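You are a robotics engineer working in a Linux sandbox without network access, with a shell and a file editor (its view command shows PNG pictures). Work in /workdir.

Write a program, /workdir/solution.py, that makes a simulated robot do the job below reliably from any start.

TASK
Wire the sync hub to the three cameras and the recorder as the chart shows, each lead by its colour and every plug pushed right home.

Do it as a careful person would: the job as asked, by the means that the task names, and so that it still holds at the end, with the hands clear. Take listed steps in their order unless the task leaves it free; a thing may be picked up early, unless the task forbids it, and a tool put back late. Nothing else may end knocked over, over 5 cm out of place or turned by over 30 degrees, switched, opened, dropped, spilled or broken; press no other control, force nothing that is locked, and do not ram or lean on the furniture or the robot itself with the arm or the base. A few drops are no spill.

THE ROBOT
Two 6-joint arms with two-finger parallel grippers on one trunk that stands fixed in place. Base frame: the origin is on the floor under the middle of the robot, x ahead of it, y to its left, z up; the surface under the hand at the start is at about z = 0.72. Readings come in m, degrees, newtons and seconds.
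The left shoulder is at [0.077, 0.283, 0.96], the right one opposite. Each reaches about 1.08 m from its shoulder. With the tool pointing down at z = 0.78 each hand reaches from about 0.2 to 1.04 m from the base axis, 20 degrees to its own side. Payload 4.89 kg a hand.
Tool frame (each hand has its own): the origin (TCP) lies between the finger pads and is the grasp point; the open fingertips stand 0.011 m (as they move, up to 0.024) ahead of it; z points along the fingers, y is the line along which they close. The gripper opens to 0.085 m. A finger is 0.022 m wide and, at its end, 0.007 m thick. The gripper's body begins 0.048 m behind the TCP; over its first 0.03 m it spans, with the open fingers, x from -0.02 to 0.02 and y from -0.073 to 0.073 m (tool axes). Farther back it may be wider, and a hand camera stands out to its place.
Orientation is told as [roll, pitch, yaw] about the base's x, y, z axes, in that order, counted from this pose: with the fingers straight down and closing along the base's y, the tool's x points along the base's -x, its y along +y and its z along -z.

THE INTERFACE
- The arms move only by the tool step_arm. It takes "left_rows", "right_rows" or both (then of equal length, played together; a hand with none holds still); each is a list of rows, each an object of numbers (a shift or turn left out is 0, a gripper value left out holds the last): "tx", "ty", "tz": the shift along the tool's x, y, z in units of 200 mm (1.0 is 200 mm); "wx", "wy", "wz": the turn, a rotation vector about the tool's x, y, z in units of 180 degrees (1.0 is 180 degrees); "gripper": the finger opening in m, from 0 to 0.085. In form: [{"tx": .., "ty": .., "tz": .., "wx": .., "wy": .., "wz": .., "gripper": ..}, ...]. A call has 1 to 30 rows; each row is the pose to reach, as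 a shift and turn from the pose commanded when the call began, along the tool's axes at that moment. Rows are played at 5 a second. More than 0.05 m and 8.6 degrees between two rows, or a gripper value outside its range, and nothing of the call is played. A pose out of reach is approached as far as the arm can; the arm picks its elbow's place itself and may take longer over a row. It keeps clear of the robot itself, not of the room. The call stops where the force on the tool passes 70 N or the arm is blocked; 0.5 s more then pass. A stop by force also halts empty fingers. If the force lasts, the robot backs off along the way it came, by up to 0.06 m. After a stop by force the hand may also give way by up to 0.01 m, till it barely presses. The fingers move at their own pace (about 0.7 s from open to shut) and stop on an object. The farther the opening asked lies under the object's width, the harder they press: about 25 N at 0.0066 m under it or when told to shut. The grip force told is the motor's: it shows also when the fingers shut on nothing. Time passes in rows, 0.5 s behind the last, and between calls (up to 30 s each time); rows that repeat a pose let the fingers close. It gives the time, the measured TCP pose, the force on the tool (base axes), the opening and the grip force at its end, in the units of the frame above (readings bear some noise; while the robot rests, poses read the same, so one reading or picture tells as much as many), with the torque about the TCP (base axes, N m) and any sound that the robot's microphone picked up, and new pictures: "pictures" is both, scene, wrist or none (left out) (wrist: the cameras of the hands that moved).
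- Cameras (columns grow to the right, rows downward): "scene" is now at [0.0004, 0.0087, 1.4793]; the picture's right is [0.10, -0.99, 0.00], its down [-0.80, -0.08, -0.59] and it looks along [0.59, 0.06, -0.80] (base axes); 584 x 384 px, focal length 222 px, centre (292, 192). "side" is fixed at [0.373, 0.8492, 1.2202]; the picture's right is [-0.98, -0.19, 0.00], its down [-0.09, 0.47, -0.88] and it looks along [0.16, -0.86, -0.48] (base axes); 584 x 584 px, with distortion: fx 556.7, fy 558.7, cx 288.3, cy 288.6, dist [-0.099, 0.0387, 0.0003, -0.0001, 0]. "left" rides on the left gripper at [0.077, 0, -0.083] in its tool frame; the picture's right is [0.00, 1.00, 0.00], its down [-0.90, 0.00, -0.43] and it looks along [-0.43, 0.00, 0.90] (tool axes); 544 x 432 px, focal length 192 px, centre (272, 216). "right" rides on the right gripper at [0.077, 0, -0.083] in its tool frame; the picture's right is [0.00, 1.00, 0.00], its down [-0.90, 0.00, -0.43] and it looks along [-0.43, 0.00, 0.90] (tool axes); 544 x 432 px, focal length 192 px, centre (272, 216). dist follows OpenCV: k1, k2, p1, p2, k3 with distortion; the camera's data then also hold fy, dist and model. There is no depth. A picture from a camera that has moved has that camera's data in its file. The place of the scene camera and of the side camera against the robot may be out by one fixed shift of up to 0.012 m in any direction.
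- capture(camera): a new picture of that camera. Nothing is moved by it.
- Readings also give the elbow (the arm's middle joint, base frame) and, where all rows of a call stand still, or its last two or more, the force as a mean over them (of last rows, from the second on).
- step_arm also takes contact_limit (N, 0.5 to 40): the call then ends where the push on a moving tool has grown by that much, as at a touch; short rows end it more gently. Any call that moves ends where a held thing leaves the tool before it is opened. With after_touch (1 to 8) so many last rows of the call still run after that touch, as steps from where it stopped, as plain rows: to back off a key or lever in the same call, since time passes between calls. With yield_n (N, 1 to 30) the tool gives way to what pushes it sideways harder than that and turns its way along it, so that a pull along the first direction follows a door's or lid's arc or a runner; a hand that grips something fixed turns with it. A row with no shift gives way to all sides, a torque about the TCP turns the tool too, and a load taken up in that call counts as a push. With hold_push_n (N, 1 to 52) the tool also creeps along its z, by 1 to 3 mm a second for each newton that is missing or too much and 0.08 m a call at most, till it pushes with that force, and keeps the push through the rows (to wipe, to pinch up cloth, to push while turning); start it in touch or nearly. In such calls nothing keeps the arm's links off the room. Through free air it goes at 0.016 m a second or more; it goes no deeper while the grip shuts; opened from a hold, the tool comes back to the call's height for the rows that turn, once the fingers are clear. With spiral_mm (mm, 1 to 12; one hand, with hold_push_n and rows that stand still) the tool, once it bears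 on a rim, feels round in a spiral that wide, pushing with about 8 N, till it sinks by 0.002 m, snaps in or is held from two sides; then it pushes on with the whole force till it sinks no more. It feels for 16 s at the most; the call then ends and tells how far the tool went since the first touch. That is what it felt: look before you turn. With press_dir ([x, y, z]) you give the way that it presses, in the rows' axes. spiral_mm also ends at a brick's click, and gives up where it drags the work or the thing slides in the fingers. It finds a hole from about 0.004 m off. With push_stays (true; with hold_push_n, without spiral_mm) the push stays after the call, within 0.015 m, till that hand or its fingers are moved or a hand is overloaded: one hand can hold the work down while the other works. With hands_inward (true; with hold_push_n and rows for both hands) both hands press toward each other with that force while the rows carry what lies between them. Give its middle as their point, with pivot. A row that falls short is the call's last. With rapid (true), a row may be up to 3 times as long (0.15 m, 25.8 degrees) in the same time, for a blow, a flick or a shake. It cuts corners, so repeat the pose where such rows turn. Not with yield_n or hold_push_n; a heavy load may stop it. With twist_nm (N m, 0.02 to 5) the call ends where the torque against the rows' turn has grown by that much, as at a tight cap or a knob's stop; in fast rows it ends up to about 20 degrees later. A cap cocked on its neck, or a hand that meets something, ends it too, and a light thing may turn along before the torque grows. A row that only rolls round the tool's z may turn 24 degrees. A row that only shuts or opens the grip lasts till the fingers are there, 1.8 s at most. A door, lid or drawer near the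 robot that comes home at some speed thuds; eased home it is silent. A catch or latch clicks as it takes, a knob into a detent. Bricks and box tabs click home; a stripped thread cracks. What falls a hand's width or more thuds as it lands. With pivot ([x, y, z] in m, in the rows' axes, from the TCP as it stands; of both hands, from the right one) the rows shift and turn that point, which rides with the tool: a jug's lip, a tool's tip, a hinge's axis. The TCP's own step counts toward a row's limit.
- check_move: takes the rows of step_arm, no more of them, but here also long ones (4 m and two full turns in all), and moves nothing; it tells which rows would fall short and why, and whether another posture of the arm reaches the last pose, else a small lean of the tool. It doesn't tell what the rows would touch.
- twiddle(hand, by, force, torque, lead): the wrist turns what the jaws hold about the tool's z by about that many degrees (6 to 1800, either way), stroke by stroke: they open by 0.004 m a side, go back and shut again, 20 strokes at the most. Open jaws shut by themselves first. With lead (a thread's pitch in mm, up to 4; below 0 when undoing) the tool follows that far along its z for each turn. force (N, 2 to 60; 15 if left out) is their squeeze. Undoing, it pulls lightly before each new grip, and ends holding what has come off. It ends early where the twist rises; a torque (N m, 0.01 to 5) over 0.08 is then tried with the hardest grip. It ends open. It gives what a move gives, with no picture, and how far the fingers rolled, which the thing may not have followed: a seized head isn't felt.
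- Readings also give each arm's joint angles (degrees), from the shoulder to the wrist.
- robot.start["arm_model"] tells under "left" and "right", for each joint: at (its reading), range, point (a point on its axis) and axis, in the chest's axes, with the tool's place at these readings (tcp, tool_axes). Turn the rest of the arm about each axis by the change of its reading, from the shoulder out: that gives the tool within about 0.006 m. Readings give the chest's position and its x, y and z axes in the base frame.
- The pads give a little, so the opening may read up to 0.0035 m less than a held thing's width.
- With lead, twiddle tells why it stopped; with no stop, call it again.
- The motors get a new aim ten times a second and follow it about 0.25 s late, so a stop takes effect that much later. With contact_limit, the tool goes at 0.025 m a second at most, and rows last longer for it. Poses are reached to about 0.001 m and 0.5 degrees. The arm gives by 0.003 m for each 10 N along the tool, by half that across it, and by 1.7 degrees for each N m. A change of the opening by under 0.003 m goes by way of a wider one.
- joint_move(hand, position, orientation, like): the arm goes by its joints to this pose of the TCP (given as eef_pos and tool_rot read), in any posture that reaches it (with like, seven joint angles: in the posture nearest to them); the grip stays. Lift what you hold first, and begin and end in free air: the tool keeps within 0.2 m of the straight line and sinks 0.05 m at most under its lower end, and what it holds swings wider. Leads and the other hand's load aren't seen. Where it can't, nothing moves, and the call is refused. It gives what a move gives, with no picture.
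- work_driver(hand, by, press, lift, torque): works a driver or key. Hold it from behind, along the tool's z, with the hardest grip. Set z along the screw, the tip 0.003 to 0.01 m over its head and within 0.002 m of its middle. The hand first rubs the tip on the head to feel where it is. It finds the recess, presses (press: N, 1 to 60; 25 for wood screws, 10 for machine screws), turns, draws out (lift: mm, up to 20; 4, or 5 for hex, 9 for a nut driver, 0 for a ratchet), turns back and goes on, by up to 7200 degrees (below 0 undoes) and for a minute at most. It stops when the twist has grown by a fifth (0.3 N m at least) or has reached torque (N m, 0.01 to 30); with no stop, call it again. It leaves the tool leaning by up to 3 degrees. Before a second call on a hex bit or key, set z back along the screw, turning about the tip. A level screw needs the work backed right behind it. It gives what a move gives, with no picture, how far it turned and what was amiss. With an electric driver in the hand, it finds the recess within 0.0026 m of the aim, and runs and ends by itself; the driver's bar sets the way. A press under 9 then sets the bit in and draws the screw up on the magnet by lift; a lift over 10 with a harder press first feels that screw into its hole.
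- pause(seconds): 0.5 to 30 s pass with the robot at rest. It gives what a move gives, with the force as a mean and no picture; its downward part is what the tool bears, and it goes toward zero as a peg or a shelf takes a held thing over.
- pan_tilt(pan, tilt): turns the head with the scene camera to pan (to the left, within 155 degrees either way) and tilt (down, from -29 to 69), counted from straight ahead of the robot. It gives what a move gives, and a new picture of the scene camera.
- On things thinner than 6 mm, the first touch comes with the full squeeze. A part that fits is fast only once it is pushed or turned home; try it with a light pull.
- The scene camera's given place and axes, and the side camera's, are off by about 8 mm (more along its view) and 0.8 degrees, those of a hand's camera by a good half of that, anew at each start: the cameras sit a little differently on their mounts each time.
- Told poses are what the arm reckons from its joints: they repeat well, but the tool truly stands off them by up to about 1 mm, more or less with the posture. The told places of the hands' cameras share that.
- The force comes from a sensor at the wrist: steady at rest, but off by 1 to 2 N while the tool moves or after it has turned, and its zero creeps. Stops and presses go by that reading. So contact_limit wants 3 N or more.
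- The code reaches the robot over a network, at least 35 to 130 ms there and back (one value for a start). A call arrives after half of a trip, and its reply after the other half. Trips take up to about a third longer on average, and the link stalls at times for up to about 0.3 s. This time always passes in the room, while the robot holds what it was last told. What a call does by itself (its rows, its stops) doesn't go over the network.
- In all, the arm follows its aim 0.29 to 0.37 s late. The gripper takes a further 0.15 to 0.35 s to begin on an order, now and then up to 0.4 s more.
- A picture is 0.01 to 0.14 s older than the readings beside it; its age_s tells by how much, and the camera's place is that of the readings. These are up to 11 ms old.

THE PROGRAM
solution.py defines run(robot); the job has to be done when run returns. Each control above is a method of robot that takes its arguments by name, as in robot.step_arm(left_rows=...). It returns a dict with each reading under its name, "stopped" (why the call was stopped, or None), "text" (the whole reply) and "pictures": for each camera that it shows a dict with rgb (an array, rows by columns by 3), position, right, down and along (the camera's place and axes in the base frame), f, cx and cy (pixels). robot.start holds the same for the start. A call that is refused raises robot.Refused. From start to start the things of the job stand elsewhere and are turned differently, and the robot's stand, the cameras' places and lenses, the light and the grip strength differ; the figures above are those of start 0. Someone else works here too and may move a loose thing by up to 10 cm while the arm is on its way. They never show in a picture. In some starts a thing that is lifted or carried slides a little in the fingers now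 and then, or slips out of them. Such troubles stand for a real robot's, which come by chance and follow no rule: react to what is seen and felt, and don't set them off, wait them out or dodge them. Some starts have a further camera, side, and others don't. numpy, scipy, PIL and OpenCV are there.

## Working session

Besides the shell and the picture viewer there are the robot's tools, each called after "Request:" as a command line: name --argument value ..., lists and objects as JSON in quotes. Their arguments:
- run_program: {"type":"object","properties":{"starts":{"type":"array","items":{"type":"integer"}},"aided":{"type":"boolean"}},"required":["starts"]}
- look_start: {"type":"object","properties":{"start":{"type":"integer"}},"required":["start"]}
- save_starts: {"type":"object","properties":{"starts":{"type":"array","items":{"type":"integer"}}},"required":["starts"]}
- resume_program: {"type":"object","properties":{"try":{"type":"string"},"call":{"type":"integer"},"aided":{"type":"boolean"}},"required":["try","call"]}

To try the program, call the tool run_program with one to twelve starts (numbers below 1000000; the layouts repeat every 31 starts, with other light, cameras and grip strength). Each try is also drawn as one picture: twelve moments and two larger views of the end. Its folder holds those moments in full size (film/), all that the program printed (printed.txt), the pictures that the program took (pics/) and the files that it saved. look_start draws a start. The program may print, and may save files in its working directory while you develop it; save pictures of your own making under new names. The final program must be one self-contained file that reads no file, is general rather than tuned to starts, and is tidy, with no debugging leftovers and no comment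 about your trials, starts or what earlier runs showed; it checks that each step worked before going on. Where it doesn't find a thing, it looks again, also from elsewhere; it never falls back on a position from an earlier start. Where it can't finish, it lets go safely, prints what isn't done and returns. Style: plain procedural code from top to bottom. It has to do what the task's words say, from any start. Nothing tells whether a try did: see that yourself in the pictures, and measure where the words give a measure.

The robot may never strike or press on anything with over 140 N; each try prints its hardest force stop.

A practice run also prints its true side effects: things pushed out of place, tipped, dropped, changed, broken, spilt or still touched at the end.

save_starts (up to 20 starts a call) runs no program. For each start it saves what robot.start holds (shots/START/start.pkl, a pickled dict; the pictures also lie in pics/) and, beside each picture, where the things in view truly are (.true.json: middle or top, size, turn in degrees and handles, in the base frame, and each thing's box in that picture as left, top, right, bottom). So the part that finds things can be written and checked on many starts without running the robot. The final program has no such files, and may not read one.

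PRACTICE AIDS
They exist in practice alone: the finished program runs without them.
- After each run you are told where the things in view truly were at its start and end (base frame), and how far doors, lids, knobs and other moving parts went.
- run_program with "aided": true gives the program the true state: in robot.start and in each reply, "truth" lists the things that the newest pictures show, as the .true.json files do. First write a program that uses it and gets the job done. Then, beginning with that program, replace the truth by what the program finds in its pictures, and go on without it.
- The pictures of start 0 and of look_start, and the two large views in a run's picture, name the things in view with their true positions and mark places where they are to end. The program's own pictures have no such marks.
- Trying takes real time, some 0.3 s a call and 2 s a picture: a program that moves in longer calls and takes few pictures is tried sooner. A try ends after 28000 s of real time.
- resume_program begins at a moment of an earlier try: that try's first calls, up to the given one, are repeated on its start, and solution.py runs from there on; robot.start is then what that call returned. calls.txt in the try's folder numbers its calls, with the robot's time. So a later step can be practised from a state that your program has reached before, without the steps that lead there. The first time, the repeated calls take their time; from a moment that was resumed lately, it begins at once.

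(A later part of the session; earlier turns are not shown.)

```bash
cd /workdir && cat src/p1_base.py src/p3_plugs.py
```

```text
"""Wires the sync hub to the three cameras and the recorder.

The leads lie flat and the sockets face up. Each plug is therefore gripped with the
hand leaning far over its lead, stood upright by pitching the hand the other way,
and pushed into its socket until it snaps.
"""
import itertools

import cv2
import numpy as np
from scipy import ndimage
from scipy.optimize import least_squares
from scipy.spatial.transform import Rotation

# The wiring chart: each lead's left and right socket. They are wired in this order: white needs
# the most room for the hand, and black's loop may sag over the table camera's socket.
CHART = {
    'white': ('hub data', 'recorder data'),
    'green': ('wrist camera', 'hub Z'),
    'red': ('head camera', 'hub Y'),
    'yellow': ('hub X', 'table camera'),
    'black': ('hub power', 'recorder power'),
}

# The row of devices: each socket's kind and its place to the left of the hub's middle (m).
SOCKETS = {
    'head camera': ('jack', 0.260), 'wrist camera': ('jack', 0.170),
    'hub X': ('jack', 0.086), 'hub Y': ('jack', 0.043), 'hub Z': ('jack', 0.0),
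    'hub data': ('slot', -0.043), 'hub power': ('barrel', -0.086),
    'table camera': ('jack', -0.167),
    'recorder data': ('slot', -0.247), 'recorder power': ('barrel', -0.293),
}
BENCH_Z = 0.72
TOP_Z = BENCH_Z + 0.042

# The plugs (m).
HALF_LENGTH = 0.015
HALF_HEIGHT = 0.0075
WIDTH = {'white': 0.019, 'black': 0.015, 'green': 0.015, 'yellow': 0.015, 'red': 0.015}
PIN_LENGTH = {'white': 0.009, 'black': 0.010, 'green': 0.014, 'yellow': 0.014, 'red': 0.014}

# The robot.
SIDE = {'left': 1, 'right': -1}
OTHER = {'left': 'right', 'right': 'left'}
FINGERS_DOWN = np.diag([-1.0, 1.0, -1.0])
OPEN = 0.085
TIP = 0.0243
FINGER_HALF_WIDTH = 0.011
CAMERA_PLACE = np.array([0.077, 0.0, -0.0825])
CAMERA_AXES = np.array([[0.0, 1.0, 0.0], [-0.903, 0.0, -0.4297], [-0.4297, 0.0, 0.903]]).T
UP = np.array([0.0, 0.0, 1.0])


# ---------------------------------------------------------------- moving
# A stance is [x, y, z, yaw, pitch] of a tool, in m and degrees.

def tool_axes(yaw, pitch):
    return Rotation.from_euler('ZY', [yaw, pitch], degrees=True).as_matrix() @ FINGERS_DOWN


def stance(point, yaw, pitch, tool_point=(0.0, 0.0, 0.0)):
    """The stance that puts a point of the tool at a point of the room."""
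    return np.r_[point - tool_axes(yaw, pitch) @ tool_point, yaw, pitch]


def shifted(base, shift):
    return base + np.r_[shift, 0.0, 0.0]


def wrap(angle):
    return (angle + 180.0) % 360.0 - 180.0


def heading(angle):
    return np.array([np.cos(np.radians(angle)), np.sin(np.radians(angle)), 0.0])


def bearing(vector):
    return np.degrees(np.arctan2(vector[1], vector[0]))


def tool_pose(job, hand):
    turn = Rotation.from_euler('xyz', job['read'][hand + '_tool_rot'], degrees=True)
    return np.array(job['read'][hand + '_eef_pos'], float), turn.as_matrix() @ FINGERS_DOWN


def present_stance(job, hand):
    _, pitch, yaw = job['read'][hand + '_tool_rot']
    return np.r_[job['read'][hand + '_eef_pos'], yaw, pitch]


def reach_margin(hand, goal):
    """How far (m) the arm is from being stretched out or folded up; below 0 it can't get there."""
    along = tool_axes(*goal[3:])[:, 2]
    wrist = goal[:3] - 0.242 * along - [0.06, 0.42 * SIDE[hand], 0.96]
    radius = max(np.hypot(*wrist[:2]), 0.134)
    swing = bearing(wrist) + SIDE[hand] * np.degrees(np.arcsin(0.134 / radius))
    if abs(goal[3] - swing) > 155:
        return -1.0
    link = np.cross(heading(swing + 90), along)
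    forearm_end = wrist + 0.1 * link / np.linalg.norm(link)
    span = np.hypot(forearm_end @ heading(swing), forearm_end[2])
    return min(0.805 - span, span - 0.18)


def path_through(start, goals, step):
    path = []
    for goal in goals:
        change = goal - start
        count = int(np.ceil(max(np.linalg.norm(change[:3]) / step, np.hypot(*change[3:]) / 7.5, 1)))
        path += [start + change * (i + 1) / count for i in range(count)]
        start = goal
    return path


def make_row(shift, turn=(0.0, 0.0, 0.0)):
    values = np.r_[np.asarray(shift) / 0.2, np.asarray(turn) / 180.0]
    return dict(zip(('tx', 'ty', 'tz', 'wx', 'wy', 'wz'), values.tolist()))


def rows_along(job, hand, path, grip):
    """Rows that follow a path; they trail it a little where a step would be too long."""
    place, axes = tool_pose(job, hand)
    shift, turn = np.zeros(3), Rotation.identity()
    rows = []
    for goal in path:
        step = axes.T @ (goal[:3] - place) - shift
        shift = shift + step * min(1.0, 0.049 / (np.linalg.norm(step) + 1e-9))
        step = (turn.inv() * Rotation.from_matrix(axes.T @ tool_axes(*goal[3:]))).as_rotvec(degrees=True)
        turn = turn * Rotation.from_rotvec(step * min(1.0, 8.4 / (np.linalg.norm(step) + 1e-9)), degrees=True)
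        rows.append(make_row(shift, turn.as_rotvec(degrees=True)))
        if grip is not None:
            rows[-1]['gripper'] = float(grip)
    return rows


def play(job, rows, **options):
    """Plays each hand's rows and notes the readings and sounds. False if the call was stopped or refused."""
    try:
        job['read'] = job['robot'].step_arm(**{hand + '_rows': r for hand, r in rows.items()}, **options)
    except job['robot'].Refused as refusal:
        print('A move was refused:', refusal)
        return False
    job['heard'] += ' ' + str(job['read'].get('heard') or '')
    return not job['read']['stopped']


def move_hands(job, goals, grips, step=0.04, **options):
    """Takes each hand through its list of stances. False if the move was stopped."""
    paths = {hand: path_through(present_stance(job, hand), goals[hand], step) for hand in goals}
    count = max(map(len, paths.values()))
    for part in np.array_split(np.arange(count), int(np.ceil(count / 22))):
        rows = {hand: rows_along(job, hand, [path[min(i, len(path) - 1)] for i in part], grips.get(hand))
                for hand, path in paths.items()}
        if not play(job, rows, **options):
            return False
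    return True


def move(job, hand, *goals, grip=None, **options):
    return move_hands(job, {hand: goals}, {hand: grip}, **options)


def set_grip(job, hand, opening):
    play(job, {hand: [{'gripper': float(opening)}]})
    return job['read'][hand + '_grip_width']


# ---------------------------------------------------------------- finding plugs
# A plug is its colour, the centre of its body and the bearing of its pin.

SURVEY_CELL = 0.0015
# What hides the bench: the devices (row coordinates) and the open gripper's +y half (tool frame).
DEVICE_BOXES = [((-0.037, 0.1), (-0.319, 0.29), (BENCH_Z, TOP_Z))]
DEVICE_BOXES += [((-0.047, 0.0), (left - 0.013, left + 0.013), (BENCH_Z + 0.008, TOP_Z - 0.008))
                 for name, (_, left) in SOCKETS.items() if 'camera' in name]
GRIPPER_BOXES = [((-0.012, 0.012), (0.0415, 0.057), (-0.025, 0.013)),
                 ((-0.02, 0.012), (0.036, 0.075), (-0.07, -0.024)),
                 ((-0.03, 0.012), (0.0, 0.075), (-0.11, -0.046))]


def colour_scores(view, grid, usable):
    """For each lead, how much each point of a grid has its colour: 0 for bare bench, 1 for a plug."""
    pixels = project(view, grid).astype(np.float32)
    image = cv2.remap(view['rgb'], pixels, None, cv2.INTER_LINEAR)
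    _, nearest = ndimage.distance_transform_edt(~ndimage.binary_erosion(usable, iterations=3), return_indices=True)
    mirrored = np.clip(2 * nearest - np.indices(usable.shape), 0, np.array(usable.shape)[:, None, None] - 1)
    filled = np.where(usable[..., None], image, np.median(image[usable], axis=0).astype(np.uint8))[tuple(mirrored)]
    size = int(0.04 / np.linalg.norm(grid[0, 1] - grid[0, 0])) * 2 + 1
    ratios = image / (cv2.medianBlur(filled, size) + np.float32(1))
    red, green, blue = cv2.split(ratios)
    most = ratios.max(axis=2)
    overexposed = (image > 245) & (most[..., None] > 1.06)
    least = (ratios + overexposed).min(axis=2)
    scores = {'white': (least - 1.08 - np.maximum(most - least - 0.15, 0)) / 0.2,
              'black': (0.72 - most - np.maximum(most - least - 0.05, 0) * 1.5) / 0.25,
              'green': (np.minimum(green - red, 1.3 * (green - blue)) - 0.05) / 0.3,
              'yellow': (green - blue - 3 * np.maximum(green - 0.9 * red, 0) - 0.1) / 0.5,
              'red': (red - green - 1.2 * abs(green - blue) - 0.07) / 0.42}
    return {colour: np.clip(score, 0, 1) * usable for colour, score in scores.items()}


def behind_boxes(eye, points, boxes):
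    """Which points of a grid the boxes hide from an eye."""
    rays = np.moveaxis(points - eye + 1e-9, -1, 0).astype(np.float32, order='C')
    hidden = False
    for box in boxes:
        low, high = np.float32(np.transpose(box) - eye)[..., None, None] / rays
        hidden |= np.minimum(low, high).max(axis=0, initial=0) < np.maximum(low, high).min(axis=0, initial=1)
    return hidden


def bench_scores(job, view, grid):
    """The colour scores of a grid over the bench, left at 0 where the view doesn't show the bench."""
    hidden = np.any(abs(project(view, grid) - view['centre']) > view['centre'], axis=2)
    hidden |= behind_boxes(to_row(job['row'], view['place']), to_row(job['row'], grid), DEVICE_BOXES)
    place, axes = view['tool']
    for half in (axes, axes * [1, -1, 1]):
        hidden |= behind_boxes((view['place'] - place) @ half, (grid - place) @ half, GRIPPER_BOXES)
    if hidden.mean() > 0.9:
        return dict.fromkeys(CHART, np.zeros(hidden.shape, np.float32))
    return colour_scores(view, grid, ~hidden)


def plug_template(angle, cell, slack):
    """Weights that give 1 on a plug's body with nothing of its colour beside it."""
    steps = np.arange(-int(0.03 / cell), int(0.03 / cell) + 1) * cell
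    along = abs(steps[:, None] * np.cos(angle) + steps * np.sin(angle))
    across = abs(steps * np.cos(angle) - steps[:, None] * np.sin(angle))
    outside = np.maximum(along - HALF_LENGTH, across - HALF_HEIGHT)
    body = np.clip(0.5 - outside / cell, 0, 1)
    rim = np.clip(1 - abs(outside - slack) / 0.003, 0, 1) * (across > 0.005)
    return (body / body.sum() - rim / rim.sum()).astype(np.float32)


def cable_strength(score, cell, index, angle, length):
    """How plainly a piece of cable of this length leaves the plug at this index in this direction."""
    arcs = np.arange(0.0, length, 0.004)[:, None] * np.exp(1j * np.radians(np.arange(-24, 25, 2)))
    points = (0.024 + arcs + 1j * np.linspace(-0.002, 0.002, 25)) * np.exp(1j * angle) / cell
    strengths = sample(score, index[::-1] + np.dstack([points.imag, points.real])).max(axis=1)
    return min(2 * np.median(strengths), 1.0)


def plugs_in(job, colour, grid, score, slack):
    """The plugs of a colour on a grid that runs along the row's axes, the plainest first."""
    cell = np.linalg.norm(grid[0, 1] - grid[0, 0])
    angles = np.radians(np.arange(0, 180, 10))
    soft = cv2.GaussianBlur(score, (0, 0), 0.001 / cell)
    fits = np.array([cv2.filter2D(soft, -1, plug_template(angle, cell, slack), borderType=cv2.BORDER_CONSTANT)
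                     for angle in angles])
    best = fits.max(axis=0)
    plugs = []
    for index in np.argwhere((best > 0.64) & (best == ndimage.maximum_filter(best, int(0.028 / cell)))):
        near = np.s_[max(index[0] - 4, 0):index[0] + 5, max(index[1] - 4, 0):index[1] + 5]
        weights = np.maximum(fits[(slice(None), *near)] - best[tuple(index)] + 0.08, 0)
        centre = np.tensordot(weights.sum(axis=0), grid[near], 2) / weights.sum()
        axis = np.angle(weights.sum(axis=(1, 2)) @ np.exp(2j * angles)) / 2
        ends = [(*(cable_strength(score, cell, index, way, length) for length in (0.01, 0.042)), way)
                for way in (axis, axis + np.pi)]
        (*strays, _), (stub, cable, away) = sorted(ends, key=lambda end: end[0] + 0.7 * end[1])
        angle = wrap(job['row']['yaw'] + np.degrees(away) + 180)
        if colour == 'white':
            centre -= 0.003 * heading(angle)  # Its broad, bright blade passes for part of the body.
        # A kinked cable shows as a mere stub. That will do in front of the devices, where only leads lie.
        if cable > 0.3 or (stub > 0.6 and abs(to_row(job['row'], centre)[1]) < 0.33):
            plugs.append({'colour': colour, 'centre': np.r_[centre[:2], BENCH_Z + HALF_HEIGHT], 'angle': angle,
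                          'dbg': (best[tuple(index)], cable, strays[1], stub, strays[0]),  #dev
                          'plainness': best[tuple(index)] + 0.15 * (stub + cable - sum(strays))})
    return sorted(plugs, key=lambda plug: -plug['plainness'])


def plugs_on_bench(job, colour, views):
    """The plugs of a colour in views from high above; notes where the other leads lie."""
    grid = from_row(job['row'], np.arange(-0.5, 0.03, SURVEY_CELL)[:, None], np.arange(-0.53, 0.53, SURVEY_CELL),
                    BENCH_Z + 0.009)
    found, others = [], np.zeros(grid.shape[:2], bool)
    for view in views:
        scores = bench_scores(job, view, grid)
        steep = np.linalg.norm((grid - view['place'])[..., :2], axis=2) < view['place'][2] - BENCH_Z
        found += plugs_in(job, colour, grid, scores.pop(colour) * steep, slack=0.006)
        others |= steep & (np.max(list(scores.values()), axis=0) > 0.5)
    job['others'] = grid[others]
    plugs = []
    for plug in sorted(found, key=lambda plug: -plug['plainness']):
        if all(np.linalg.norm(plug['centre'] - other['centre']) > 0.02 for other in plugs):
            plugs.append(plug)
    return plugs


def plug_from_close(job, plug, view):
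    """The plug as a close view shows it, or None if it isn't there."""
    back, left, _ = to_row(job['row'], plug['centre'])
    steps = np.arange(-0.08, 0.08, 0.0008)
    grid = from_row(job['row'], back + steps[:, None], left + steps, BENCH_Z + 0.009)
    plugs = plugs_in(job, plug['colour'], grid, bench_scores(job, view, grid)[plug['colour']], slack=0.004)
    return next((seen for seen in plugs if np.linalg.norm(seen['centre'] - plug['centre']) < 0.03), None)


def survey(job, colour):
    """A lead's plugs that lie on the bench; looks from other places while it sees none."""
    for back, left, z in ((-0.25, 0.2, 1.1), (-0.32, 0.11, 1.03), (-0.2, 0.33, 1.05)):
        plugs = plugs_on_bench(job, colour, views_from(job, back, (left, -left), z, 5))
        if plugs:
            return plugs
    return []
```

```bash
cd /workdir && cat src/p4_job.py; cat src/xjob.py src/x.py; cat build.sh
```

```text
# ---------------------------------------------------------------- handling plugs
# The hand's pitch when a held plug lies flat, and when it stands upright.
FLAT, UPRIGHT = 55.0, -35.0
# A held plug in the tool frame: the ways of its pin and of its top face, and its centre.
PIN_WAY = np.array([np.cos(np.radians(FLAT)), 0.0, np.sin(np.radians(FLAT))])
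TOP_WAY = np.array([np.sin(np.radians(FLAT)), 0.0, -np.cos(np.radians(FLAT))])
HOLD = np.array([-FINGER_HALF_WIDTH, 0.0, TIP]) + 0.004 * TOP_WAY + 0.003 * PIN_WAY
# The same for a plug that is pinched between its two ends.
PINCH_PITCH, PINCH = -30.0, np.array([-0.004, 0.0, TIP + 0.004])
# How far a free plug may be taken from the socket that holds its lead's other end.
TETHER = 0.40
# The height of a held plug at which the rest of its lead hangs clear of the bench.
HANG_Z = BENCH_Z + 0.45
# A plug comes down this far in front of its socket, so that it catches no loop under its face.
RUN_UP = 0.04


def park_stance(job, hand):
    return stance(from_row(job['row'], -0.28, 0.55 * SIDE[hand], 1.05), job['row']['yaw'], 0)


def grasp_stance(plug):
    return stance(plug['centre'], wrap(plug['angle'] + 180), FLAT, HOLD)


def pinch_stance(job, plug):
    yaw = (plug['angle'] - job['row']['yaw']) % 180 - 90 + job['row']['yaw']
    return stance(plug['centre'], yaw, PINCH_PITCH, PINCH)


def upright_stance(job, back, left, z, yaw, hold=HOLD):
    """The stance that holds a plug, pin down, at a place in row coordinates."""
    return stance(from_row(job['row'], back, left, z), job['row']['yaw'] + yaw, UPRIGHT, hold)


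def seated_stance(job, socket, yaw, hold=HOLD):
    return upright_stance(job, 0.0, SOCKETS[socket][1], TOP_Z + HALF_LENGTH, yaw, hold)


def better_hand(goal):
    return max(SIDE, key=lambda hand: reach_margin(hand, goal))


def holding(job, hand):
    return job['read'][hand + '_grip_width'] > 0.012


def carry(job, hand, *goals, step=0.03):
    return move(job, hand, *goals, step=step) and holding(job, hand)


def cramped(job, plug):
    """Whether the devices are in the way of the leaning hand."""
    goal = grasp_stance(plug)
    outline = np.array([[0, side * y, z] for side in (1, -1) for y, z in ((0.028, 0.024), (0.06, -0.04), (0.05, -0.2))])
    back, left, _ = to_row(job['row'], goal[:3] + outline @ tool_axes(*goal[3:]).T).T
    return np.any((back > [-0.047, -0.037, 0.0] * 2) & (left > -0.34) & (left < 0.31))


def crowding(job, plug):
    """The share of the fingers' room round a plug that other leads take up."""
    along, across = abs((job['others'] - plug['centre']) @ np.c_[heading(plug['angle']), heading(plug['angle'] + 90)]).T
    return np.sum((along < 0.022) & (across < 0.025)) * SURVEY_CELL ** 2 / (0.044 * 0.05)


def failures(job, plug):
    return sum(np.linalg.norm(place - plug['centre']) < 0.015 for place in job['failed'])


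def insertion_yaws(socket, wide):
    """The hand's yaws that suit a socket, the best first; a plug held across its width needs a quarter turn."""
    if wide:
        return [90.0 if socket == 'recorder data' else -90.0]
    if 'hub' in socket or 'data' in socket:
        return [0.0]
    inward = -np.sign(SOCKETS[socket][1])
    return [30 * inward, 0.0, -20 * inward]


def choose(job, plugs, sockets):
    """The plug, socket, hand and yaw that make the easiest next step."""
    options = []
    for plug, socket, hand in itertools.product(plugs, sockets, SIDE):
        for rank, yaw in enumerate(insertion_yaws(socket, plug['colour'] == 'white')):
            start, end = grasp_stance(plug), shifted(seated_stance(job, socket, yaw), 0.08 * UP)
            margins = np.array([reach_margin(hand, start), reach_margin(hand, end)])
            cost = np.maximum(0.02 - margins, 0) @ [100, 1000] - np.minimum(margins, 0.15).sum()
            cost += 0.3 * np.linalg.norm((end - start)[:3]) + 0.1 * rank + 0.5 * ('hub' in socket)
            cost += cramped(job, plug) + 3 * crowding(job, plug) + 0.8 * failures(job, plug)
            options.append((cost, plug, socket, hand, yaw))
    return min(options, key=lambda option: option[0])[1:]


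def clear_place(job, plug):
    """A place near a plug with room to grip it, even if its stiff cable turns it back as it lies now."""
    back, left, z = to_row(job['row'], plug['centre'])
    anchors = [SOCKETS[socket][1] for socket in CHART[plug['colour']] if socket in job['plugged']]
    options = []
    for to_back, to_left in itertools.product(np.arange(-0.39, -0.11, 0.01), left + np.arange(-0.06, 0.061, 0.02)):
        moved = dict(plug, centre=from_row(job['row'], to_back, to_left, z))
        cost = np.hypot(to_back - back + 0.04, to_left - left) + 5 * max(abs(to_left) - 0.33, 0)
        cost += 2 * crowding(job, moved)
        cost += cramped(job, dict(plug, centre=from_row(job['row'], to_back + 0.03, to_left, z)))
        cost += sum(9 * max(np.hypot(to_back, to_left - anchor) - TETHER, 0) for anchor in anchors)
        options.append((cost, moved['centre']))
    return min(options, key=lambda option: option[0])[1]


def pinch_out(job, hand, plug):
    """Pinches an awkward plug between its ends, from the front, and moves it to a clear place."""
    goal = pinch_stance(job, plug)
    away = -heading(goal[3])
    over = shifted(goal, -0.03 * tool_axes(*goal[3:])[:, 2])
    target = stance(clear_place(job, plug) + 0.002 * UP, job['row']['yaw'], PINCH_PITCH, PINCH)
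    if move(job, hand, shifted(over, 0.03 * UP), over, grip=0.04):
        move(job, hand, goal, step=0.005, contact_limit=5)
        if set_grip(job, hand, 0.02) > 0.025:
            log('  pinch', job['read'][hand + '_grip_width'], to_row(job['row'], target[:3])[:2].round(2))  #dev
            carry(job, hand, shifted(goal, 0.004 * UP + 0.01 * away), shifted(goal, 0.025 * UP + 0.02 * away),
                  shifted(target, 0.025 * UP), target, step=0.012)
        set_grip(job, hand, 0.04)
    here = present_stance(job, hand)
    move(job, hand, shifted(here, 0.1 * UP - 0.03 * heading(here[3])))


def grasp(job, hand, plug):
    """Grips a lying plug by its sides. Gives the plug with its place in the hand, or None."""
    if not move(job, hand, shifted(grasp_stance(plug), 0.04 * UP)):
        return None
    seen = plug_from_close(job, plug, take_view(job, hand))
    log('  close', seen and [(1000 * (seen['centre'] - plug['centre'])[:2]).round().tolist(), round(wrap(seen['angle'] - plug['angle']))])  #dev
    if seen is None or abs(wrap(seen['angle'] - plug['angle'])) > 25:
        return None
    goal = grasp_stance(seen)
    move(job, hand, shifted(goal, 0.02 * UP), grip=WIDTH[plug['colour']] + 0.01)
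    move(job, hand, goal, step=0.006, contact_limit=6)
    place, axes = tool_pose(job, hand)
    hold = axes.T @ (seen['centre'] - place) * [1, 0, 1]
    if np.linalg.norm(hold - HOLD) < 0.005 and 0.012 < set_grip(job, hand, 0) < WIDTH[plug['colour']] + 0.0015:
        return dict(seen, hold=hold, wide=job['read'][hand + '_grip_width'] > 0.017)
    log('  NOGRIP', (1000 * (hold - HOLD)).round(), job['read'][hand + '_grip_width'])  #dev
    set_grip(job, hand, 0.03)
    return None


def lay_out(job, hand, socket, yaw):
    """Lifts a whole lead by the held plug and, on the way to the socket, lays its far end on the front of the bench.

    While the lead hangs, it goes back and forth once to shed any cable that rests on its lower plug.
    """
    side = -1 if any(socket == ends[0] for ends in CHART.values()) else 1
    arc = [upright_stance(job, -0.42 * out, SOCKETS[socket][1] + 0.1 * side * out, z, yaw + (90 * side - yaw) * out)
           for out, z in ((1.0, HANG_Z), (0.95, 1.135), (0.8, 1.11), (0.55, 1.06), (0.25, 0.95), (0.1, 0.86))]
    here = present_stance(job, hand)
    back, left, _ = to_row(job['row'], 0.7 * here[:3] + 0.3 * arc[0][:3] + 0.14 * heading(here[3]))
    hanging = stance(from_row(job['row'], min(back, -0.25), left, HANG_Z), here[3], UPRIGHT, HOLD)
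    if not carry(job, hand, shifted(here, 0.06 * UP + 0.02 * heading(here[3])), hanging):
        return False
    peek(job, 'lifted')  #dev
    if not carry(job, hand, shifted(hanging, 0.1 * heading(job['row']['yaw']) + 0.02 * UP), arc[0], step=0.018):
        return False
    peek(job, 'hanging')  #dev
    return carry(job, hand, *arc[1:], step=0.025)


def raise_loop(job, hand, socket):
    """Carries a lead's second plug high and tipped back, so that the loop comes to lean behind the devices."""
    arc = [stance(from_row(job['row'], back, SOCKETS[socket][1], z), job['row']['yaw'], UPRIGHT + lean, HOLD)
           for back, z, lean in ((-0.2, 0.95, 0), (-RUN_UP, 0.97, 20), (-RUN_UP, 0.83, 20))]
    here = present_stance(job, hand)
    return carry(job, hand, shifted(here, 0.06 * UP + 0.03 * heading(here[3])), *arc)


def push_down(job, hand, rock=0.0, **options):
    """Pushes the held plug straight down, pitching it about its pin by so many degrees."""
    rows = [make_row(np.zeros(3), [0.0, rock * share, 0.0]) for share in (0.3, 0.65, 1, 1, 1)]
    if rock:
        options['pivot'] = (HOLD + (HALF_LENGTH + 0.006) * PIN_WAY).tolist()
    play(job, {hand: rows}, hold_push_n=20, press_dir=(-UP @ tool_pose(job, hand)[1]).tolist(), **options)


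def cable_by(job, hand, socket):
    """Whether a cable shows on the plain top round a socket, to either side of the pin that is held over it."""
    view, yaw = take_view(job, hand), present_stance(job, hand)[3]
    across = np.linspace(0.005, 0.01, 6)
    grid = (from_row(job['row'], 0.0, SOCKETS[socket][1], TOP_Z + 0.002)
            + np.linspace(-0.006, 0.01, 17)[:, None, None] * heading(yaw)
            + np.r_[-across, across][:, None] * heading(yaw + 90))
    patch = cv2.remap(cv2.blur(view['rgb'], (3, 3)), project(view, grid).astype(np.float32), None, cv2.INTER_LINEAR)
    top = np.median(patch, axis=(0, 1))
    oddness = (abs(patch - top).max(axis=2) + np.ptp(patch - top, axis=2)) / (top.max() + 15)
    job['odd'] = np.percentile(oddness, 95)  #dev
    return np.percentile(oddness, 95) > 0.6


def clear_socket(job, hand, socket, touching):
    """While a cable lies by a socket, feels for the top with the pin and circles just over it to sweep it clear."""
    over, yaw = present_stance(job, hand), job['row']['yaw']
    for angles in (np.arange(180, 631, 30), np.arange(0, -451, -30)):
        if not cable_by(job, hand, socket):
            return
        log('  SWEEP', socket, job['odd'])  #dev
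        circle = [shifted(touching, 0.022 * np.cos(angle) * heading(yaw) + 0.016 * np.sin(angle) * heading(yaw + 90))
                  for angle in np.radians(angles)]
        move(job, hand, shifted(circle[0], 0.011 * UP))
        move(job, hand, shifted(circle[0], -0.004 * UP), step=0.002, contact_limit=4)
        lift = (present_stance(job, hand)[2] - touching[2] + 0.0025) * UP
        move(job, hand, *[shifted(place, lift) for place in circle], step=0.008, contact_limit=12)
        move(job, hand, shifted(present_stance(job, hand), 0.01 * UP), over, step=0.012)


def insert(job, hand, plug, socket, yaw):
    """Feels the pin into its socket and pushes until it snaps; a plug that jams part way in is rocked."""
    touching = shifted(seated_stance(job, socket, yaw, plug['hold']), PIN_LENGTH[plug['colour']] * UP)
    over = shifted(touching, 0.011 * UP)
    if not carry(job, hand, shifted(over, -RUN_UP * heading(job['row']['yaw'])), over, step=0.012):
        return False
    clear_socket(job, hand, socket, touching)
    held(job, hand, plug); peek(job, 'over')  #dev
    snaps = job['heard'].count('snap')
    move(job, hand, shifted(touching, -0.008 * UP), step=0.003, contact_limit=4)
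    push_down(job, hand, spiral_mm=5)
    for rock in (5, 5, 6, -8, -8, -5, -5):
        if job['heard'].count('snap') == snaps and present_stance(job, hand)[2] < touching[2] - 0.003:
            log('  NOSNAP rock', rock, round(1000 * (present_stance(job, hand) - touching)[2], 1))  #dev
            push_down(job, hand, rock)
    log('  RESULT', plug['colour'], socket, 'snap' if job['heard'].count('snap') > snaps else 'NOSNAP', 1000 * ((present_stance(job, hand) - touching)[:3] + PIN_LENGTH[plug['colour']] * UP))  #dev
    if job['heard'].count('snap') == snaps:
        move(job, hand, shifted(present_stance(job, hand), 0.03 * UP), step=0.01)
        return False
    push_down(job, hand)
    return True


def way_out(job, seated):
    """The stances by which a hand leaves a seated plug: toward the front, and steeply so as to hook no loop."""
    away = -heading(seated[3])
    return [shifted(seated, 0.03 * away + 0.03 * UP),
            shifted(seated, 0.06 * away - 0.05 * heading(job['row']['yaw']) + 0.13 * UP)]


def let_go(job, hand):
    set_grip(job, hand, 0.028)
    move(job, hand, *way_out(job, present_stance(job, hand)), step=0.02)


def grip_seated(job, socket):
    """Shuts the better placed hand where a socket's plug should be, and gives that hand."""
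    goal = seated_stance(job, socket, job['plugged'][socket])
    hand = better_hand(goal)
    near, far = way_out(job, goal)
    move(job, OTHER[hand], park_stance(job, OTHER[hand]))
    if move(job, hand, far, near, grip=0.028):
        move(job, hand, goal, step=0.008, contact_limit=8)
    set_grip(job, hand, 0)
    return hand


def press_home(job, hand, socket):
    """Pushes a squarely gripped plug right home and lets go; empty fingers mean an empty socket."""
    if holding(job, hand):
        push_down(job, hand, rock=2)  # This makes up for the give of the wrist and the pads.
    else:
        log('  NOPLUG', socket)  #dev
        del job['plugged'][socket]
    let_go(job, hand)


def put_down(job, hand, plug):
    """Lays whatever the fingers still hold back on the bench, near where the plug lay."""
    goal = grasp_stance(dict(plug, centre=clear_place(job, plug)))
    if job['read'][hand + '_grip_width'] > 0.002:
        here = present_stance(job, hand)
        midway = np.r_[(here[:2] + goal[:2]) / 2, max(here[2], 0.92), here[3:]]
        way = [shifted(here, 0.02 * UP), midway, shifted(goal, 0.1 * UP), shifted(goal, 0.025 * UP)]
        if move(job, hand, *way, step=0.025):
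            move(job, hand, shifted(goal, 0.002 * UP), step=0.006, contact_limit=5)
    set_grip(job, hand, 0.03)
    move(job, hand, shifted(present_stance(job, hand), 0.1 * UP - 0.03 * heading(job['row']['yaw'])))


# ---------------------------------------------------------------- the job

def deliver(job, hand, plug, socket, yaw):
    """Takes a held plug into its socket and presses it home with a fresh grip, or else lays it down again."""
    second = any(end in job['plugged'] for end in CHART[plug['colour']])
    carried = raise_loop(job, hand, socket) if second else lay_out(job, hand, socket, yaw)
    if carried and insert(job, hand, plug, socket, yaw):
        job['plugged'][socket] = 0.0 if plug['wide'] else yaw
        seated = seated_stance(job, socket, yaw)
        set_grip(job, hand, 0.028)
        move(job, hand, shifted(seated, 0.02 * UP))
        move(job, hand, seated, step=0.006, contact_limit=8)
        set_grip(job, hand, 0)
        press_home(job, hand, socket)
    else:
        put_down(job, hand, plug)


def plug_in(job, plugs, sockets):
    """One try at getting one of a lead's lying plugs into one of its free sockets."""
    plug, socket, hand, yaw = choose(job, plugs, sockets)
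    awkward = cramped(job, plug) or failures(job, plug) % 2 or reach_margin(hand, grasp_stance(plug)) < 0
    if awkward:
        hand = better_hand(pinch_stance(job, plug))
    log('->', socket, hand, yaw, 'LR'[int(plug['centre'][1] < max(p['centre'][1] for p in plugs))])  #dev
    look = stance(plug['centre'] + 0.18 * UP, np.clip(grasp_stance(plug)[3], -110, 110), 25, CAMERA_PLACE)
    move_hands(job, {hand: [shifted(look, 0.1 * UP), look], OTHER[hand]: [park_stance(job, OTHER[hand])]}, {})
    seen = plug_from_close(job, plug, take_view(job, hand))
    if seen is None:
        log('  NOTSEEN')  #dev
        job['failed'].append(plug['centre'])
    elif awkward or cramped(job, seen):
        job['failed'].append(seen['centre'])
        pinch_out(job, hand, seen)
    elif gripped := grasp(job, hand, seen):
        held(job, hand, gripped)  #dev
        yaws = insertion_yaws(socket, gripped['wide'])
        deliver(job, hand, gripped, socket, yaw if yaw in yaws else yaws[0])
    else:
        job['failed'].append(seen['centre'])
        move(job, hand, shifted(present_stance(job, hand), 0.1 * UP))


def lay_anew(job, colour):
    """Unplugs a half-wired lead and lays it out again, to bring its free plug within reach."""
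    socket = next(end for end in CHART[colour] if end in job['plugged'])
    log('  ANEW', socket)  #dev
    hand = grip_seated(job, socket)
    yaw = job['plugged'].pop(socket)
    heard = job['heard']
    if holding(job, hand) and carry(job, hand, shifted(present_stance(job, hand), 0.04 * UP), step=0.004):
        job['heard'] = heard
        left = SOCKETS[socket][1]
        plug = {'colour': colour, 'centre': from_row(job['row'], -0.12, left, BENCH_Z + HALF_HEIGHT),
                'angle': job['row']['yaw'] + np.copysign(90, left), 'hold': HOLD, 'wide': False}
        deliver(job, hand, plug, socket, yaw)
    else:
        job['plugged'][socket] = yaw
        let_go(job, hand)
        press_home(job, grip_seated(job, socket), socket)


def check_sockets(job):
    """If a plug was heard to come out, feels for every plug and pushes it home once more."""
    if 'pop' in job['heard']:
        job['heard'] = ''
        for socket in [socket for socket in SOCKETS if socket in job['plugged']]:
            log('  CHECK', socket)  #dev
            press_home(job, grip_seated(job, socket), socket)


def wire_lead(job, colour):
    """Works on a lead until both its plugs are in, or too many tries have failed."""
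    fruitless = 0
    for _ in range(10):
        sockets = [socket for socket in CHART[colour] if socket not in job['plugged']]
        if not sockets:
            return
        plugs = survey(job, colour)
        peek(job, 'survey')  #dev
        log(colour, [(to_row(job['row'], p['centre'])[:2].round(2).tolist(), round(p['angle'])) for p in plugs])  #dev
        if len(sockets) == 1 and (not plugs or fruitless >= 4):
            lay_anew(job, colour)
            fruitless = 0
        elif plugs:
            plug_in(job, plugs[:len(sockets)], sockets)
            fruitless = 0 if any(socket in job['plugged'] for socket in sockets) else fruitless + 1
        else:
            return


def run(robot):
    job = {'robot': robot, 'read': robot.start, 'heard': '', 'mounts': {}, 'plugged': {}, 'failed': []}
    if not (find_row(job) and calibrate_cameras(job) and find_sockets(job)):
        print('Not done: the sockets were not found, so no lead is plugged in.')
        return
    log('row', job['row'])  #dev
    for colour in 2 * list(CHART):
        wire_lead(job, colour)
        check_sockets(job)
    views_from(job, -0.22, (0.17, -0.17), 0.95, -45)  #dev
    move_hands(job, {hand: [park_stance(job, hand)] for hand in SIDE}, {})
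    peek(job, 'end')  #dev
    missing = [socket for socket in SOCKETS if socket not in job['plugged']]
    print('Not plugged in: ' + ', '.join(missing) if missing else 'All five leads are plugged in.')

def resumed(robot, run, index):
    import pickle
    V = pickle.load(open('/workdir/runs/%s/views.pkl' % run, 'rb'))
    job = {'robot': robot, 'read': robot.start, 'heard': '', 'mounts': {}, 'plugged': dict(V[index]['plugged']), 'failed': [], 'row': V[-1]['row']}
    for v in V:
        if 'tool' in v:
            p, R = v['tool']; job['mounts'][v['camera']] = {'place': R.T @ (v['place'] - p), 'axes': R.T @ v['axes']}
    return job

def run(robot):
    job = resumed(robot, '019_start108', 101)
    hand = 'right'; socket = 'hub power'; yaw = 0.0
    plug = {'colour': 'black', 'hold': HOLD, 'wide': False}
    global raise_loop
    raise_loop = lambda *a: True
    deliver(job, hand, plug, socket, yaw)
    for socket in ('hub power', 'recorder power', 'hub data', 'table camera'):
        for rock in (-3, 0, 2, -3, 3, 3, -3, 4):
            hand = grip_seated(job, socket)
            push_down(job, hand, rock)
            f = job['read'][hand + '_contact_force']
            let_go(job, hand)
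            v = take_view(job, hand)
            for t in v['truth']:
                q = to_row(job['row'], np.array(t['centre']))
                if 'plug' in t['name'] and abs(q[1] - SOCKETS[socket][1]) < 0.01:
                    log('TILT', socket, rock, t['centre'], t['tilt'], f)
#!/bin/bash
cd /workdir
case $1 in
truth) cat src/p1_base.py src/p2_row.py src/p3_truth.py src/p4_job.py $2 src/dev.py > solution.py;;
dev) cat src/p1_base.py src/p2_row.py src/p3_plugs.py src/p4_job.py $2 src/dev.py > solution.py;;
final) cat src/p1_base.py src/p2_row.py src/p3_plugs.py src/p4_job.py | grep -v '#dev$' > solution.py;;
esac
python3 -m py_compile solution.py && wc -l solution.py
```

```bash
cd /workdir && cat src/p2_row.py src/dev.py
```

```text
# ---------------------------------------------------------------- cameras

# Straight edges of the open gripper's outline, on its +y half (tool frame, mm).
GRIPPER_EDGES = np.array([
    [[9.8, 43.3, 10.2], [9.4, 49.3, 11.1]],
    [[-3.7, 42.8, 11.8], [6.0, 42.8, 11.8]],
    [[-11.0, 43.0, -21.7], [-11.0, 43.1, 7.4]],
    [[10.3, 8.7, -47.6], [10.3, 14.5, -47.6]],
    [[10.3, 0.9, -49.5], [10.2, 6.8, -47.8]],
    [[12.7, 74.0, -39.5], [12.9, 73.0, -46.5]],
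    [[7.1, 62.4, -30.4], [7.1, 67.5, -32.3]],
    [[7.9, 55.7, -4.1], [7.6, 56.1, -20.4]],
]) / 1000


def take_view(job, camera):
    """A picture with its camera's place; for a hand camera, by its calibrated mount."""
    picture = job['robot'].capture(camera=camera)['pictures'][camera]
    view = {'camera': camera, 'rgb': np.asarray(picture['rgb']), 'f': picture['f'],
            'centre': np.array([picture['cx'], picture['cy']]) - 0.5,
            'place': np.array(picture['position']),
            'axes': np.c_[picture['right'], picture['down'], picture['along']]}
    if camera in job['mounts']:
        place, axes = tool_pose(job, camera)
        mount = job['mounts'][camera]
        view.update(place=place + axes @ mount['place'], axes=axes @ mount['axes'], tool=(place, axes))
    return view


def project(view, points):
    local = (points - view['place']) @ view['axes']
    return local[..., :2] / np.maximum(local[..., 2:], 1e-3) * view['f'] + view['centre']


def point_at_height(view, pixel, z):
    ray = view['axes'] @ np.r_[(pixel - view['centre']) / view['f'], 1.0]
    return view['place'] + ray * (z - view['place'][2]) / ray[2]


def sample(image, pixels):
    return ndimage.map_coordinates(image, [pixels[..., 1], pixels[..., 0]], order=1, mode='nearest')


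def grey(view):
    return cv2.cvtColor(view['rgb'], cv2.COLOR_RGB2GRAY).astype(np.float32)


def gripper_outline(view, error):
    """The mount for a mounting error, and there the outline's pixels with their outward normals."""
    mount = dict(view, place=CAMERA_PLACE + CAMERA_AXES @ error[:3],
                 axes=CAMERA_AXES @ Rotation.from_rotvec(error[3:]).as_matrix())
    ends = project(mount, np.concatenate([GRIPPER_EDGES, GRIPPER_EDGES[:, ::-1] * [1, -1, 1]]))
    span = ends[:, 1] - ends[:, 0]
    pixels = ends[:, :1] + np.linspace(0, 1, 7)[:, None] * span[:, None]
    normals = span[:, ::-1] * [1, -1] / np.linalg.norm(span, axis=1, keepdims=True)
    return mount, pixels.reshape(-1, 2), np.repeat(normals, 7, axis=0)


def fit_mount(views):
    """Where a hand camera truly sits on its tool, from the outline of the dark, open gripper."""
    view = views[0]
    image = np.max([grey(v) for v in views], axis=0)
    image = np.minimum(image, np.percentile(image[:len(image) // 2], 20))
    soft = cv2.GaussianBlur(np.log(image + 10), (0, 0), 2.0)

    def contrast(shift):
        _, pixels, normals = gripper_outline(view, np.r_[shift, 0, 0, 0])
        return np.sum(sample(soft, pixels + 3 * normals) - sample(soft, pixels - 3 * normals))

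    across = np.arange(-0.016, 0.017, 0.002)
    error = np.r_[max(itertools.product(across, across, np.arange(-0.024, 0.025, 0.003)), key=contrast), 0, 0, 0]
    sharp = cv2.GaussianBlur(image, (0, 0), 0.7)
    for reach in (6, 3, 2):
        _, pixels, normals = gripper_outline(view, error)
        steps = np.arange(-reach, reach + 0.1, 0.25)
        lines = pixels[:, None] + steps[:, None] * normals[:, None]
        rise = sample(sharp, lines + 0.5 * normals[:, None]) - sample(sharp, lines - 0.5 * normals[:, None])
        peak = np.maximum(rise - 0.7 * rise.max(axis=1, keepdims=True), 1e-9)
        edges = pixels + normals * (peak @ steps / peak.sum(axis=1))[:, None]
        seen = (rise.max(axis=1) > 4) & np.all((lines > 1) & (lines < np.array(image.shape[::-1]) - 2), axis=(1, 2))

        def misfit(change):
            _, pixels, normals = gripper_outline(view, error + change)
            return np.r_[np.sum((edges - pixels) * normals, axis=1)[seen], 100 * (error + change)[3:]]

        fit = least_squares(misfit, np.zeros(6), loss='soft_l1', f_scale=0.4, x_scale=0.001)
        error = error + fit.x
    if np.sum(np.abs(fit.fun) < 0.8) < 0.5 * len(edges):
        return None
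    return gripper_outline(view, error)[0]


# ---------------------------------------------------------------- the row of devices
# Row coordinates: behind the line of sockets, left of the hub's middle, height over the floor.

def from_row(row, back, left, z):
    back, left, z = (a[..., None] for a in np.broadcast_arrays(back, left, z))
    return row['origin'] + back * heading(row['yaw']) + left * heading(row['yaw'] + 90) + z * UP


def to_row(row, points):
    return (points - row['origin']) @ np.c_[heading(row['yaw']), heading(row['yaw'] + 90), UP]


def row_through(points, lefts):
    """The row that has the given points at the given places along it, and their misfits."""
    along = (lefts - lefts.mean()) @ (points - points.mean(axis=0))
    yaw = wrap(bearing(along) - 90)
    origins = (points - np.outer(lefts, heading(yaw + 90))) * [1, 1, 0]
    return {'origin': origins.mean(axis=0), 'yaw': yaw}, np.linalg.norm(origins - origins.mean(axis=0), axis=1)


def rough_row(view):
    """The row of devices, from its three blue cameras."""
    red, green, blue = cv2.split(cv2.GaussianBlur(view['rgb'], (0, 0), 0.8).astype(np.float32) + 4)
    lefts = np.array([left for name, (_, left) in SOCKETS.items() if 'camera' in name])
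    best, least = None, 0.02
    for ratio in (1.3, 1.45, 1.6):
        mask = (blue > ratio * green) & (blue > ratio ** 2 * red) & (blue > 35)
        mask = cv2.morphologyEx(mask.astype(np.uint8), cv2.MORPH_CLOSE, np.ones((3, 1)))
        _, _, stats, middles = cv2.connectedComponentsWithStats(mask)
        points = []
        for area, middle in zip(stats[1:, cv2.CC_STAT_AREA], middles[1:]):
            point = point_at_height(view, middle, TOP_Z - 0.007)
            if 0.035 < np.sqrt(area) * np.linalg.norm(point - view['place']) / view['f'] < 0.1:
                points.append(point)
        for three in itertools.permutations(points, 3):
            row, misfits = row_through(np.array(three), lefts)
            if abs(row['yaw']) < 35 and misfits.max() < least:
                best, least = row, misfits.max()
    return best


def socket_template(kind, cell):
    """A socket from above: a light rim round a dark hole."""
    x, y = np.meshgrid(*(np.arange(-n, n + 1) * cell * 1000 for n in
                         {'jack': (13, 13), 'barrel': (15, 15), 'slot': (21, 15)}[kind]), indexing='ij')
    outside = {'jack': np.hypot(x, y) - 2.7, 'barrel': np.hypot(x, y) - 3.7,
               'slot': np.maximum(abs(x) - 7, abs(y) - 3.25)}[kind]
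    return (np.exp(-outside ** 2 / 0.5) - 0.5 / (1 + np.exp(4 * outside))).astype(np.float32)


def exact_row(row, views):
    """The row of devices, from the sockets in close views."""
    cell = 0.0005
    backs, lefts = np.arange(-0.05, 0.08, cell), np.arange(-0.36, 0.33, cell)
    grid = from_row(row, backs[:, None], lefts, TOP_Z)
    matches = {kind: np.zeros(grid.shape[:2], np.float32) for kind, _ in SOCKETS.values()}
    for view in views:
        pixels = project(view, grid).astype(np.float32)
        image = cv2.remap(grey(view), pixels, None, cv2.INTER_CUBIC)
        usable = np.all(abs(pixels - view['centre']) < view['centre'] - 15, axis=2)
        usable &= np.linalg.norm(grid - view['place'], axis=2) < 0.22
        for kind in matches:
            template = socket_template(kind, cell)
            match = np.pad(cv2.matchTemplate(image, template, cv2.TM_CCOEFF_NORMED),
                           [(n // 2, n // 2) for n in template.shape])
            matches[kind] += usable * np.maximum(match, 0) ** 4
    spread = {kind: cv2.GaussianBlur(np.minimum(m, 0.2), (0, 0), 2) for kind, m in matches.items()}
    trials = []
    for slant in np.radians(np.arange(-3, 3.1, 0.25)):
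        offsets = [np.round(np.array([-slant * left, left]) / cell).astype(int) for _, left in SOCKETS.values()]
        votes = sum(np.roll(spread[kind], -offset, (0, 1)) for (kind, _), offset in zip(SOCKETS.values(), offsets))
        votes *= abs(lefts) < 0.05
        trials.append((votes.max(), np.unravel_index(votes.argmax(), votes.shape) + np.array(offsets)))
    found = []
    for (kind, left), (i, j) in zip(SOCKETS.values(), max(trials, key=lambda trial: trial[0])[1]):
        window = np.s_[max(i - 5, 0):max(i + 6, 0), j - 5:j + 6]
        match = matches[kind][window]
        if match.size and match.max() > 0.04:
            weights = np.maximum(match - 0.3 * match.max(), 0)
            found.append((np.tensordot(weights, grid[window], 2) / weights.sum(), left))
    if len(found) < 7:
        return None
    row, misfits = row_through(*map(np.array, zip(*found)))
    return row if np.median(misfits) < 0.0012 else None


def camera_stance(job, back, left, z, pitch):
    """The stance that puts a hand's camera at a place in row coordinates."""
    return stance(from_row(job['row'], back, left, z), job['row']['yaw'], pitch, CAMERA_PLACE)


def views_from(job, back, lefts, z, pitch):
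    """A view from each hand, side by side and with open fingers."""
    move_hands(job, {hand: [camera_stance(job, back, left, z, pitch)] for hand, left in zip(SIDE, lefts)},
               dict.fromkeys(SIDE, OPEN))
    return [take_view(job, hand) for hand in SIDE]


def find_row(job):
    """Finds the devices roughly with the head's camera, the arms spread out of its sight."""
    move_hands(job, {'left': [np.array([0.42, 0.6, 1.05, 0, 0])], 'right': [np.array([0.35, -0.75, 1.05, 0, 0])]}, {})
    job['row'] = rough_row(take_view(job, 'scene'))
    for pan, tilt in ((0, 45), (-20, 45), (20, 45), (-8, 60), (-8, 32)):
        if job['row'] is None:
            job['robot'].pan_tilt(pan=pan, tilt=tilt)
            job['row'] = rough_row(take_view(job, 'scene'))
    return job['row'] is not None


def calibrate_cameras(job):
    """Finds both hand cameras' mounts, with the grippers seen against the light bench."""
    views = views_from(job, -0.25, (0.2, -0.2), 1.08, 0)
    job['row'] = rough_row(views[0]) or job['row']
    for back, left in ((-0.30, 0.2), (-0.34, 0.14), (-0.26, 0.26)):
        views += views_from(job, back, (left, -left), 0.89, 10)
        mounts = {hand: fit_mount([view for view in views if view['camera'] == hand]) for hand in SIDE}
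        if all(mounts.values()):
            job['mounts'] = mounts
            return True
    return False


def find_sockets(job):
    """Makes the row exact, from close views of its sockets."""
    views = []
    for back, shift in ((-0.10, 0.0), (-0.085, 0.03), (-0.115, -0.03)):
        for lefts in np.array([[0.26, -0.08], [0.10, -0.24]]) + shift:
            views += views_from(job, back, lefts, 0.89, -15)
        row = exact_row(job['row'], views)
        if row:
            job['row'] = row
            return True
    return False




# ======== dev only
import pickle as _pickle, sys as _sys, time as _time, traceback as _tb
_V = []
_LOG = open('log.txt', 'w')
_N = [0]
def log(*a):
    print(*[np.round(x, 4).tolist() if isinstance(x, (np.ndarray, float)) else x for x in a], file=_LOG, flush=True)
def _who():
    f = _sys._getframe(2); n = []
    while f and f.f_code.co_name not in ('run', '_run'):
        if f.f_code.co_name not in ('move', 'move_hands', 'w', '<listcomp>', '<dictcomp>'): n.append(f.f_code.co_name)
        f = f.f_back
    return '<'.join(n[:2])
_take_view, _play, _run = take_view, play, run
class _Robot:
    def __init__(s, r): s.r = r; s.truth = None
    def __getattr__(s, k):
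        a = getattr(s.r, k)
        if k in ('start', 'Refused'): return a
        def call(**kw):
            _N[0] += 1
            r = a(**kw)
            if k == 'capture': s.truth = r.get('truth')
            return r
        return call
def take_view(job, camera):
    v = _take_view(job, camera)
    v['truth'] = job['robot'].truth; v['n'] = len(_V)
    _V.append(dict({k: x for k, x in v.items() if k != 'rgb'}, tag=_who(), call=_N[0], row=job.get('row'), now=job.get('now'), plugged=dict(job.get('plugged', {})),
                   read={k: x for k, x in job['read'].items() if k not in ('pictures', 'arm_model', 'text', 'truth')}))
    log('  #%d view %d' % (_N[0], len(_V) - 1), camera, _V[-1]['tag'])
    return v
def play(job, rows, **o):
    ok = _play(job, rows, **o); r = job['read']
    log('  #%d t%.0f %s' % (_N[0], r['time'], _who()), *['%s %s %s F%s w%.1f' % (h[0], (np.array(r[h + '_eef_pos']) * 1000).round(1).tolist(), r[h + '_tool_rot'], r[h + '_contact_force'], r[h + '_grip_width'] * 1000) for h in rows],
        'HEARD ' + str(r['heard']) if r.get('heard') else '', 'STOP ' + r['stopped'][11:90] if r['stopped'] else '')
    return ok
def run(robot):
    t = _time.process_time()
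    try:
        _run(_Robot(robot))
    except Exception:
        log(_tb.format_exc()); raise
    finally:
        _pickle.dump(_V, open('views.pkl', 'wb')); log('cpu', _time.process_time() - t)
def peek(job, tag='', camera='side'):
    take_view(job, camera if camera in job['robot'].start['pictures'] else 'scene'); _V[-1]['tag'] = tag
def held(job, hand, plug):
    v = take_view(job, hand); p, R = tool_pose(job, hand); colour = plug['colour']
    for t in v['truth'] or []:
        if t['name'] == colour + ' plug' and np.linalg.norm(t['centre'] - p) < 0.06:
            q = R.T @ (t['centre'] - p) - plug['hold']
            log('  in hand: pin %.1f y %.1f top %.1f' % (q @ PIN_WAY * 1000 - (PIN_LENGTH[colour] - 0.010) * 500, q[1] * 1000, q @ TOP_WAY * 1000), t['yaw'], t['tilt'])
```

```bash
cd /workdir && ls runs/028_start149/pics | head -24 && ./build.sh dev
```

```text
000_left.json
000_left.png
000_right.json
000_right.png
000_scene.json
000_scene.png
000_side.json
000_side.png
002_scene.json
002_scene.png
004_left.json
004_left.png
005_right.json
005_right.png
008_left.json
008_left.png
009_right.json
009_right.png
011_left.json
011_left.png
012_right.json
012_right.png
014_left.json
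014_left.png
975 solution.py
```

```bash
cd /workdir && cat runs/028_start149/pics/004_left.json; echo; sed -n 70,82p runs/028_start149/calls.txt | cut -c1-160; sed -n 144,152p runs/028_start149/calls.txt | cut -c1-160; ls runs/028_start149/pics | grep png | sed -n 14,40p | tr '\n' ' '
```

```text
{"position": [0.5344, 0.2597, 1.0806], "right": [-0.0352, 0.9994, -0.0026], "down": [0.9017, 0.0329, 0.4312], "along": [0.431, 0.0129, -0.9023], "f": 192.3, "cx": 272.0, "cy": 216.0, "age_s": 0.023}
70 120.8 s capture
71 122.5 s step_arm
72 124.1 s step_arm
73 125.5 s step_arm
74 130.0 s step_arm
75 133.8 s step_arm
76 137.3 s step_arm
77 142.5 s step_arm
78 145.1 s step_arm
79 145.1 s capture
80 147.0 s step_arm
81 164.3 s step_arm
82 165.9 s step_arm
144 330.1 s step_arm
145 331.5 s step_arm
146 333.2 s step_arm
147 335.0 s step_arm
148 337.8 s step_arm
149 340.6 s step_arm
150 340.6 s capture
151 340.7 s capture
152 342.9 s step_arm
018_left.png 019_right.png 022_right.png 024_right.png 035_right.png 051_left.png 052_right.png 054_left.png 057_left.png 066_left.png 081_left.png 082_right.png 085_left.png 087_left.png 099_left.png 105_left.png 119_left.png 133_left.png 153_left.png 154_right.png 156_left.png 158_left.png 167_left.png 180_left.png 181_right.png 183_left.png 184_right.png 
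```

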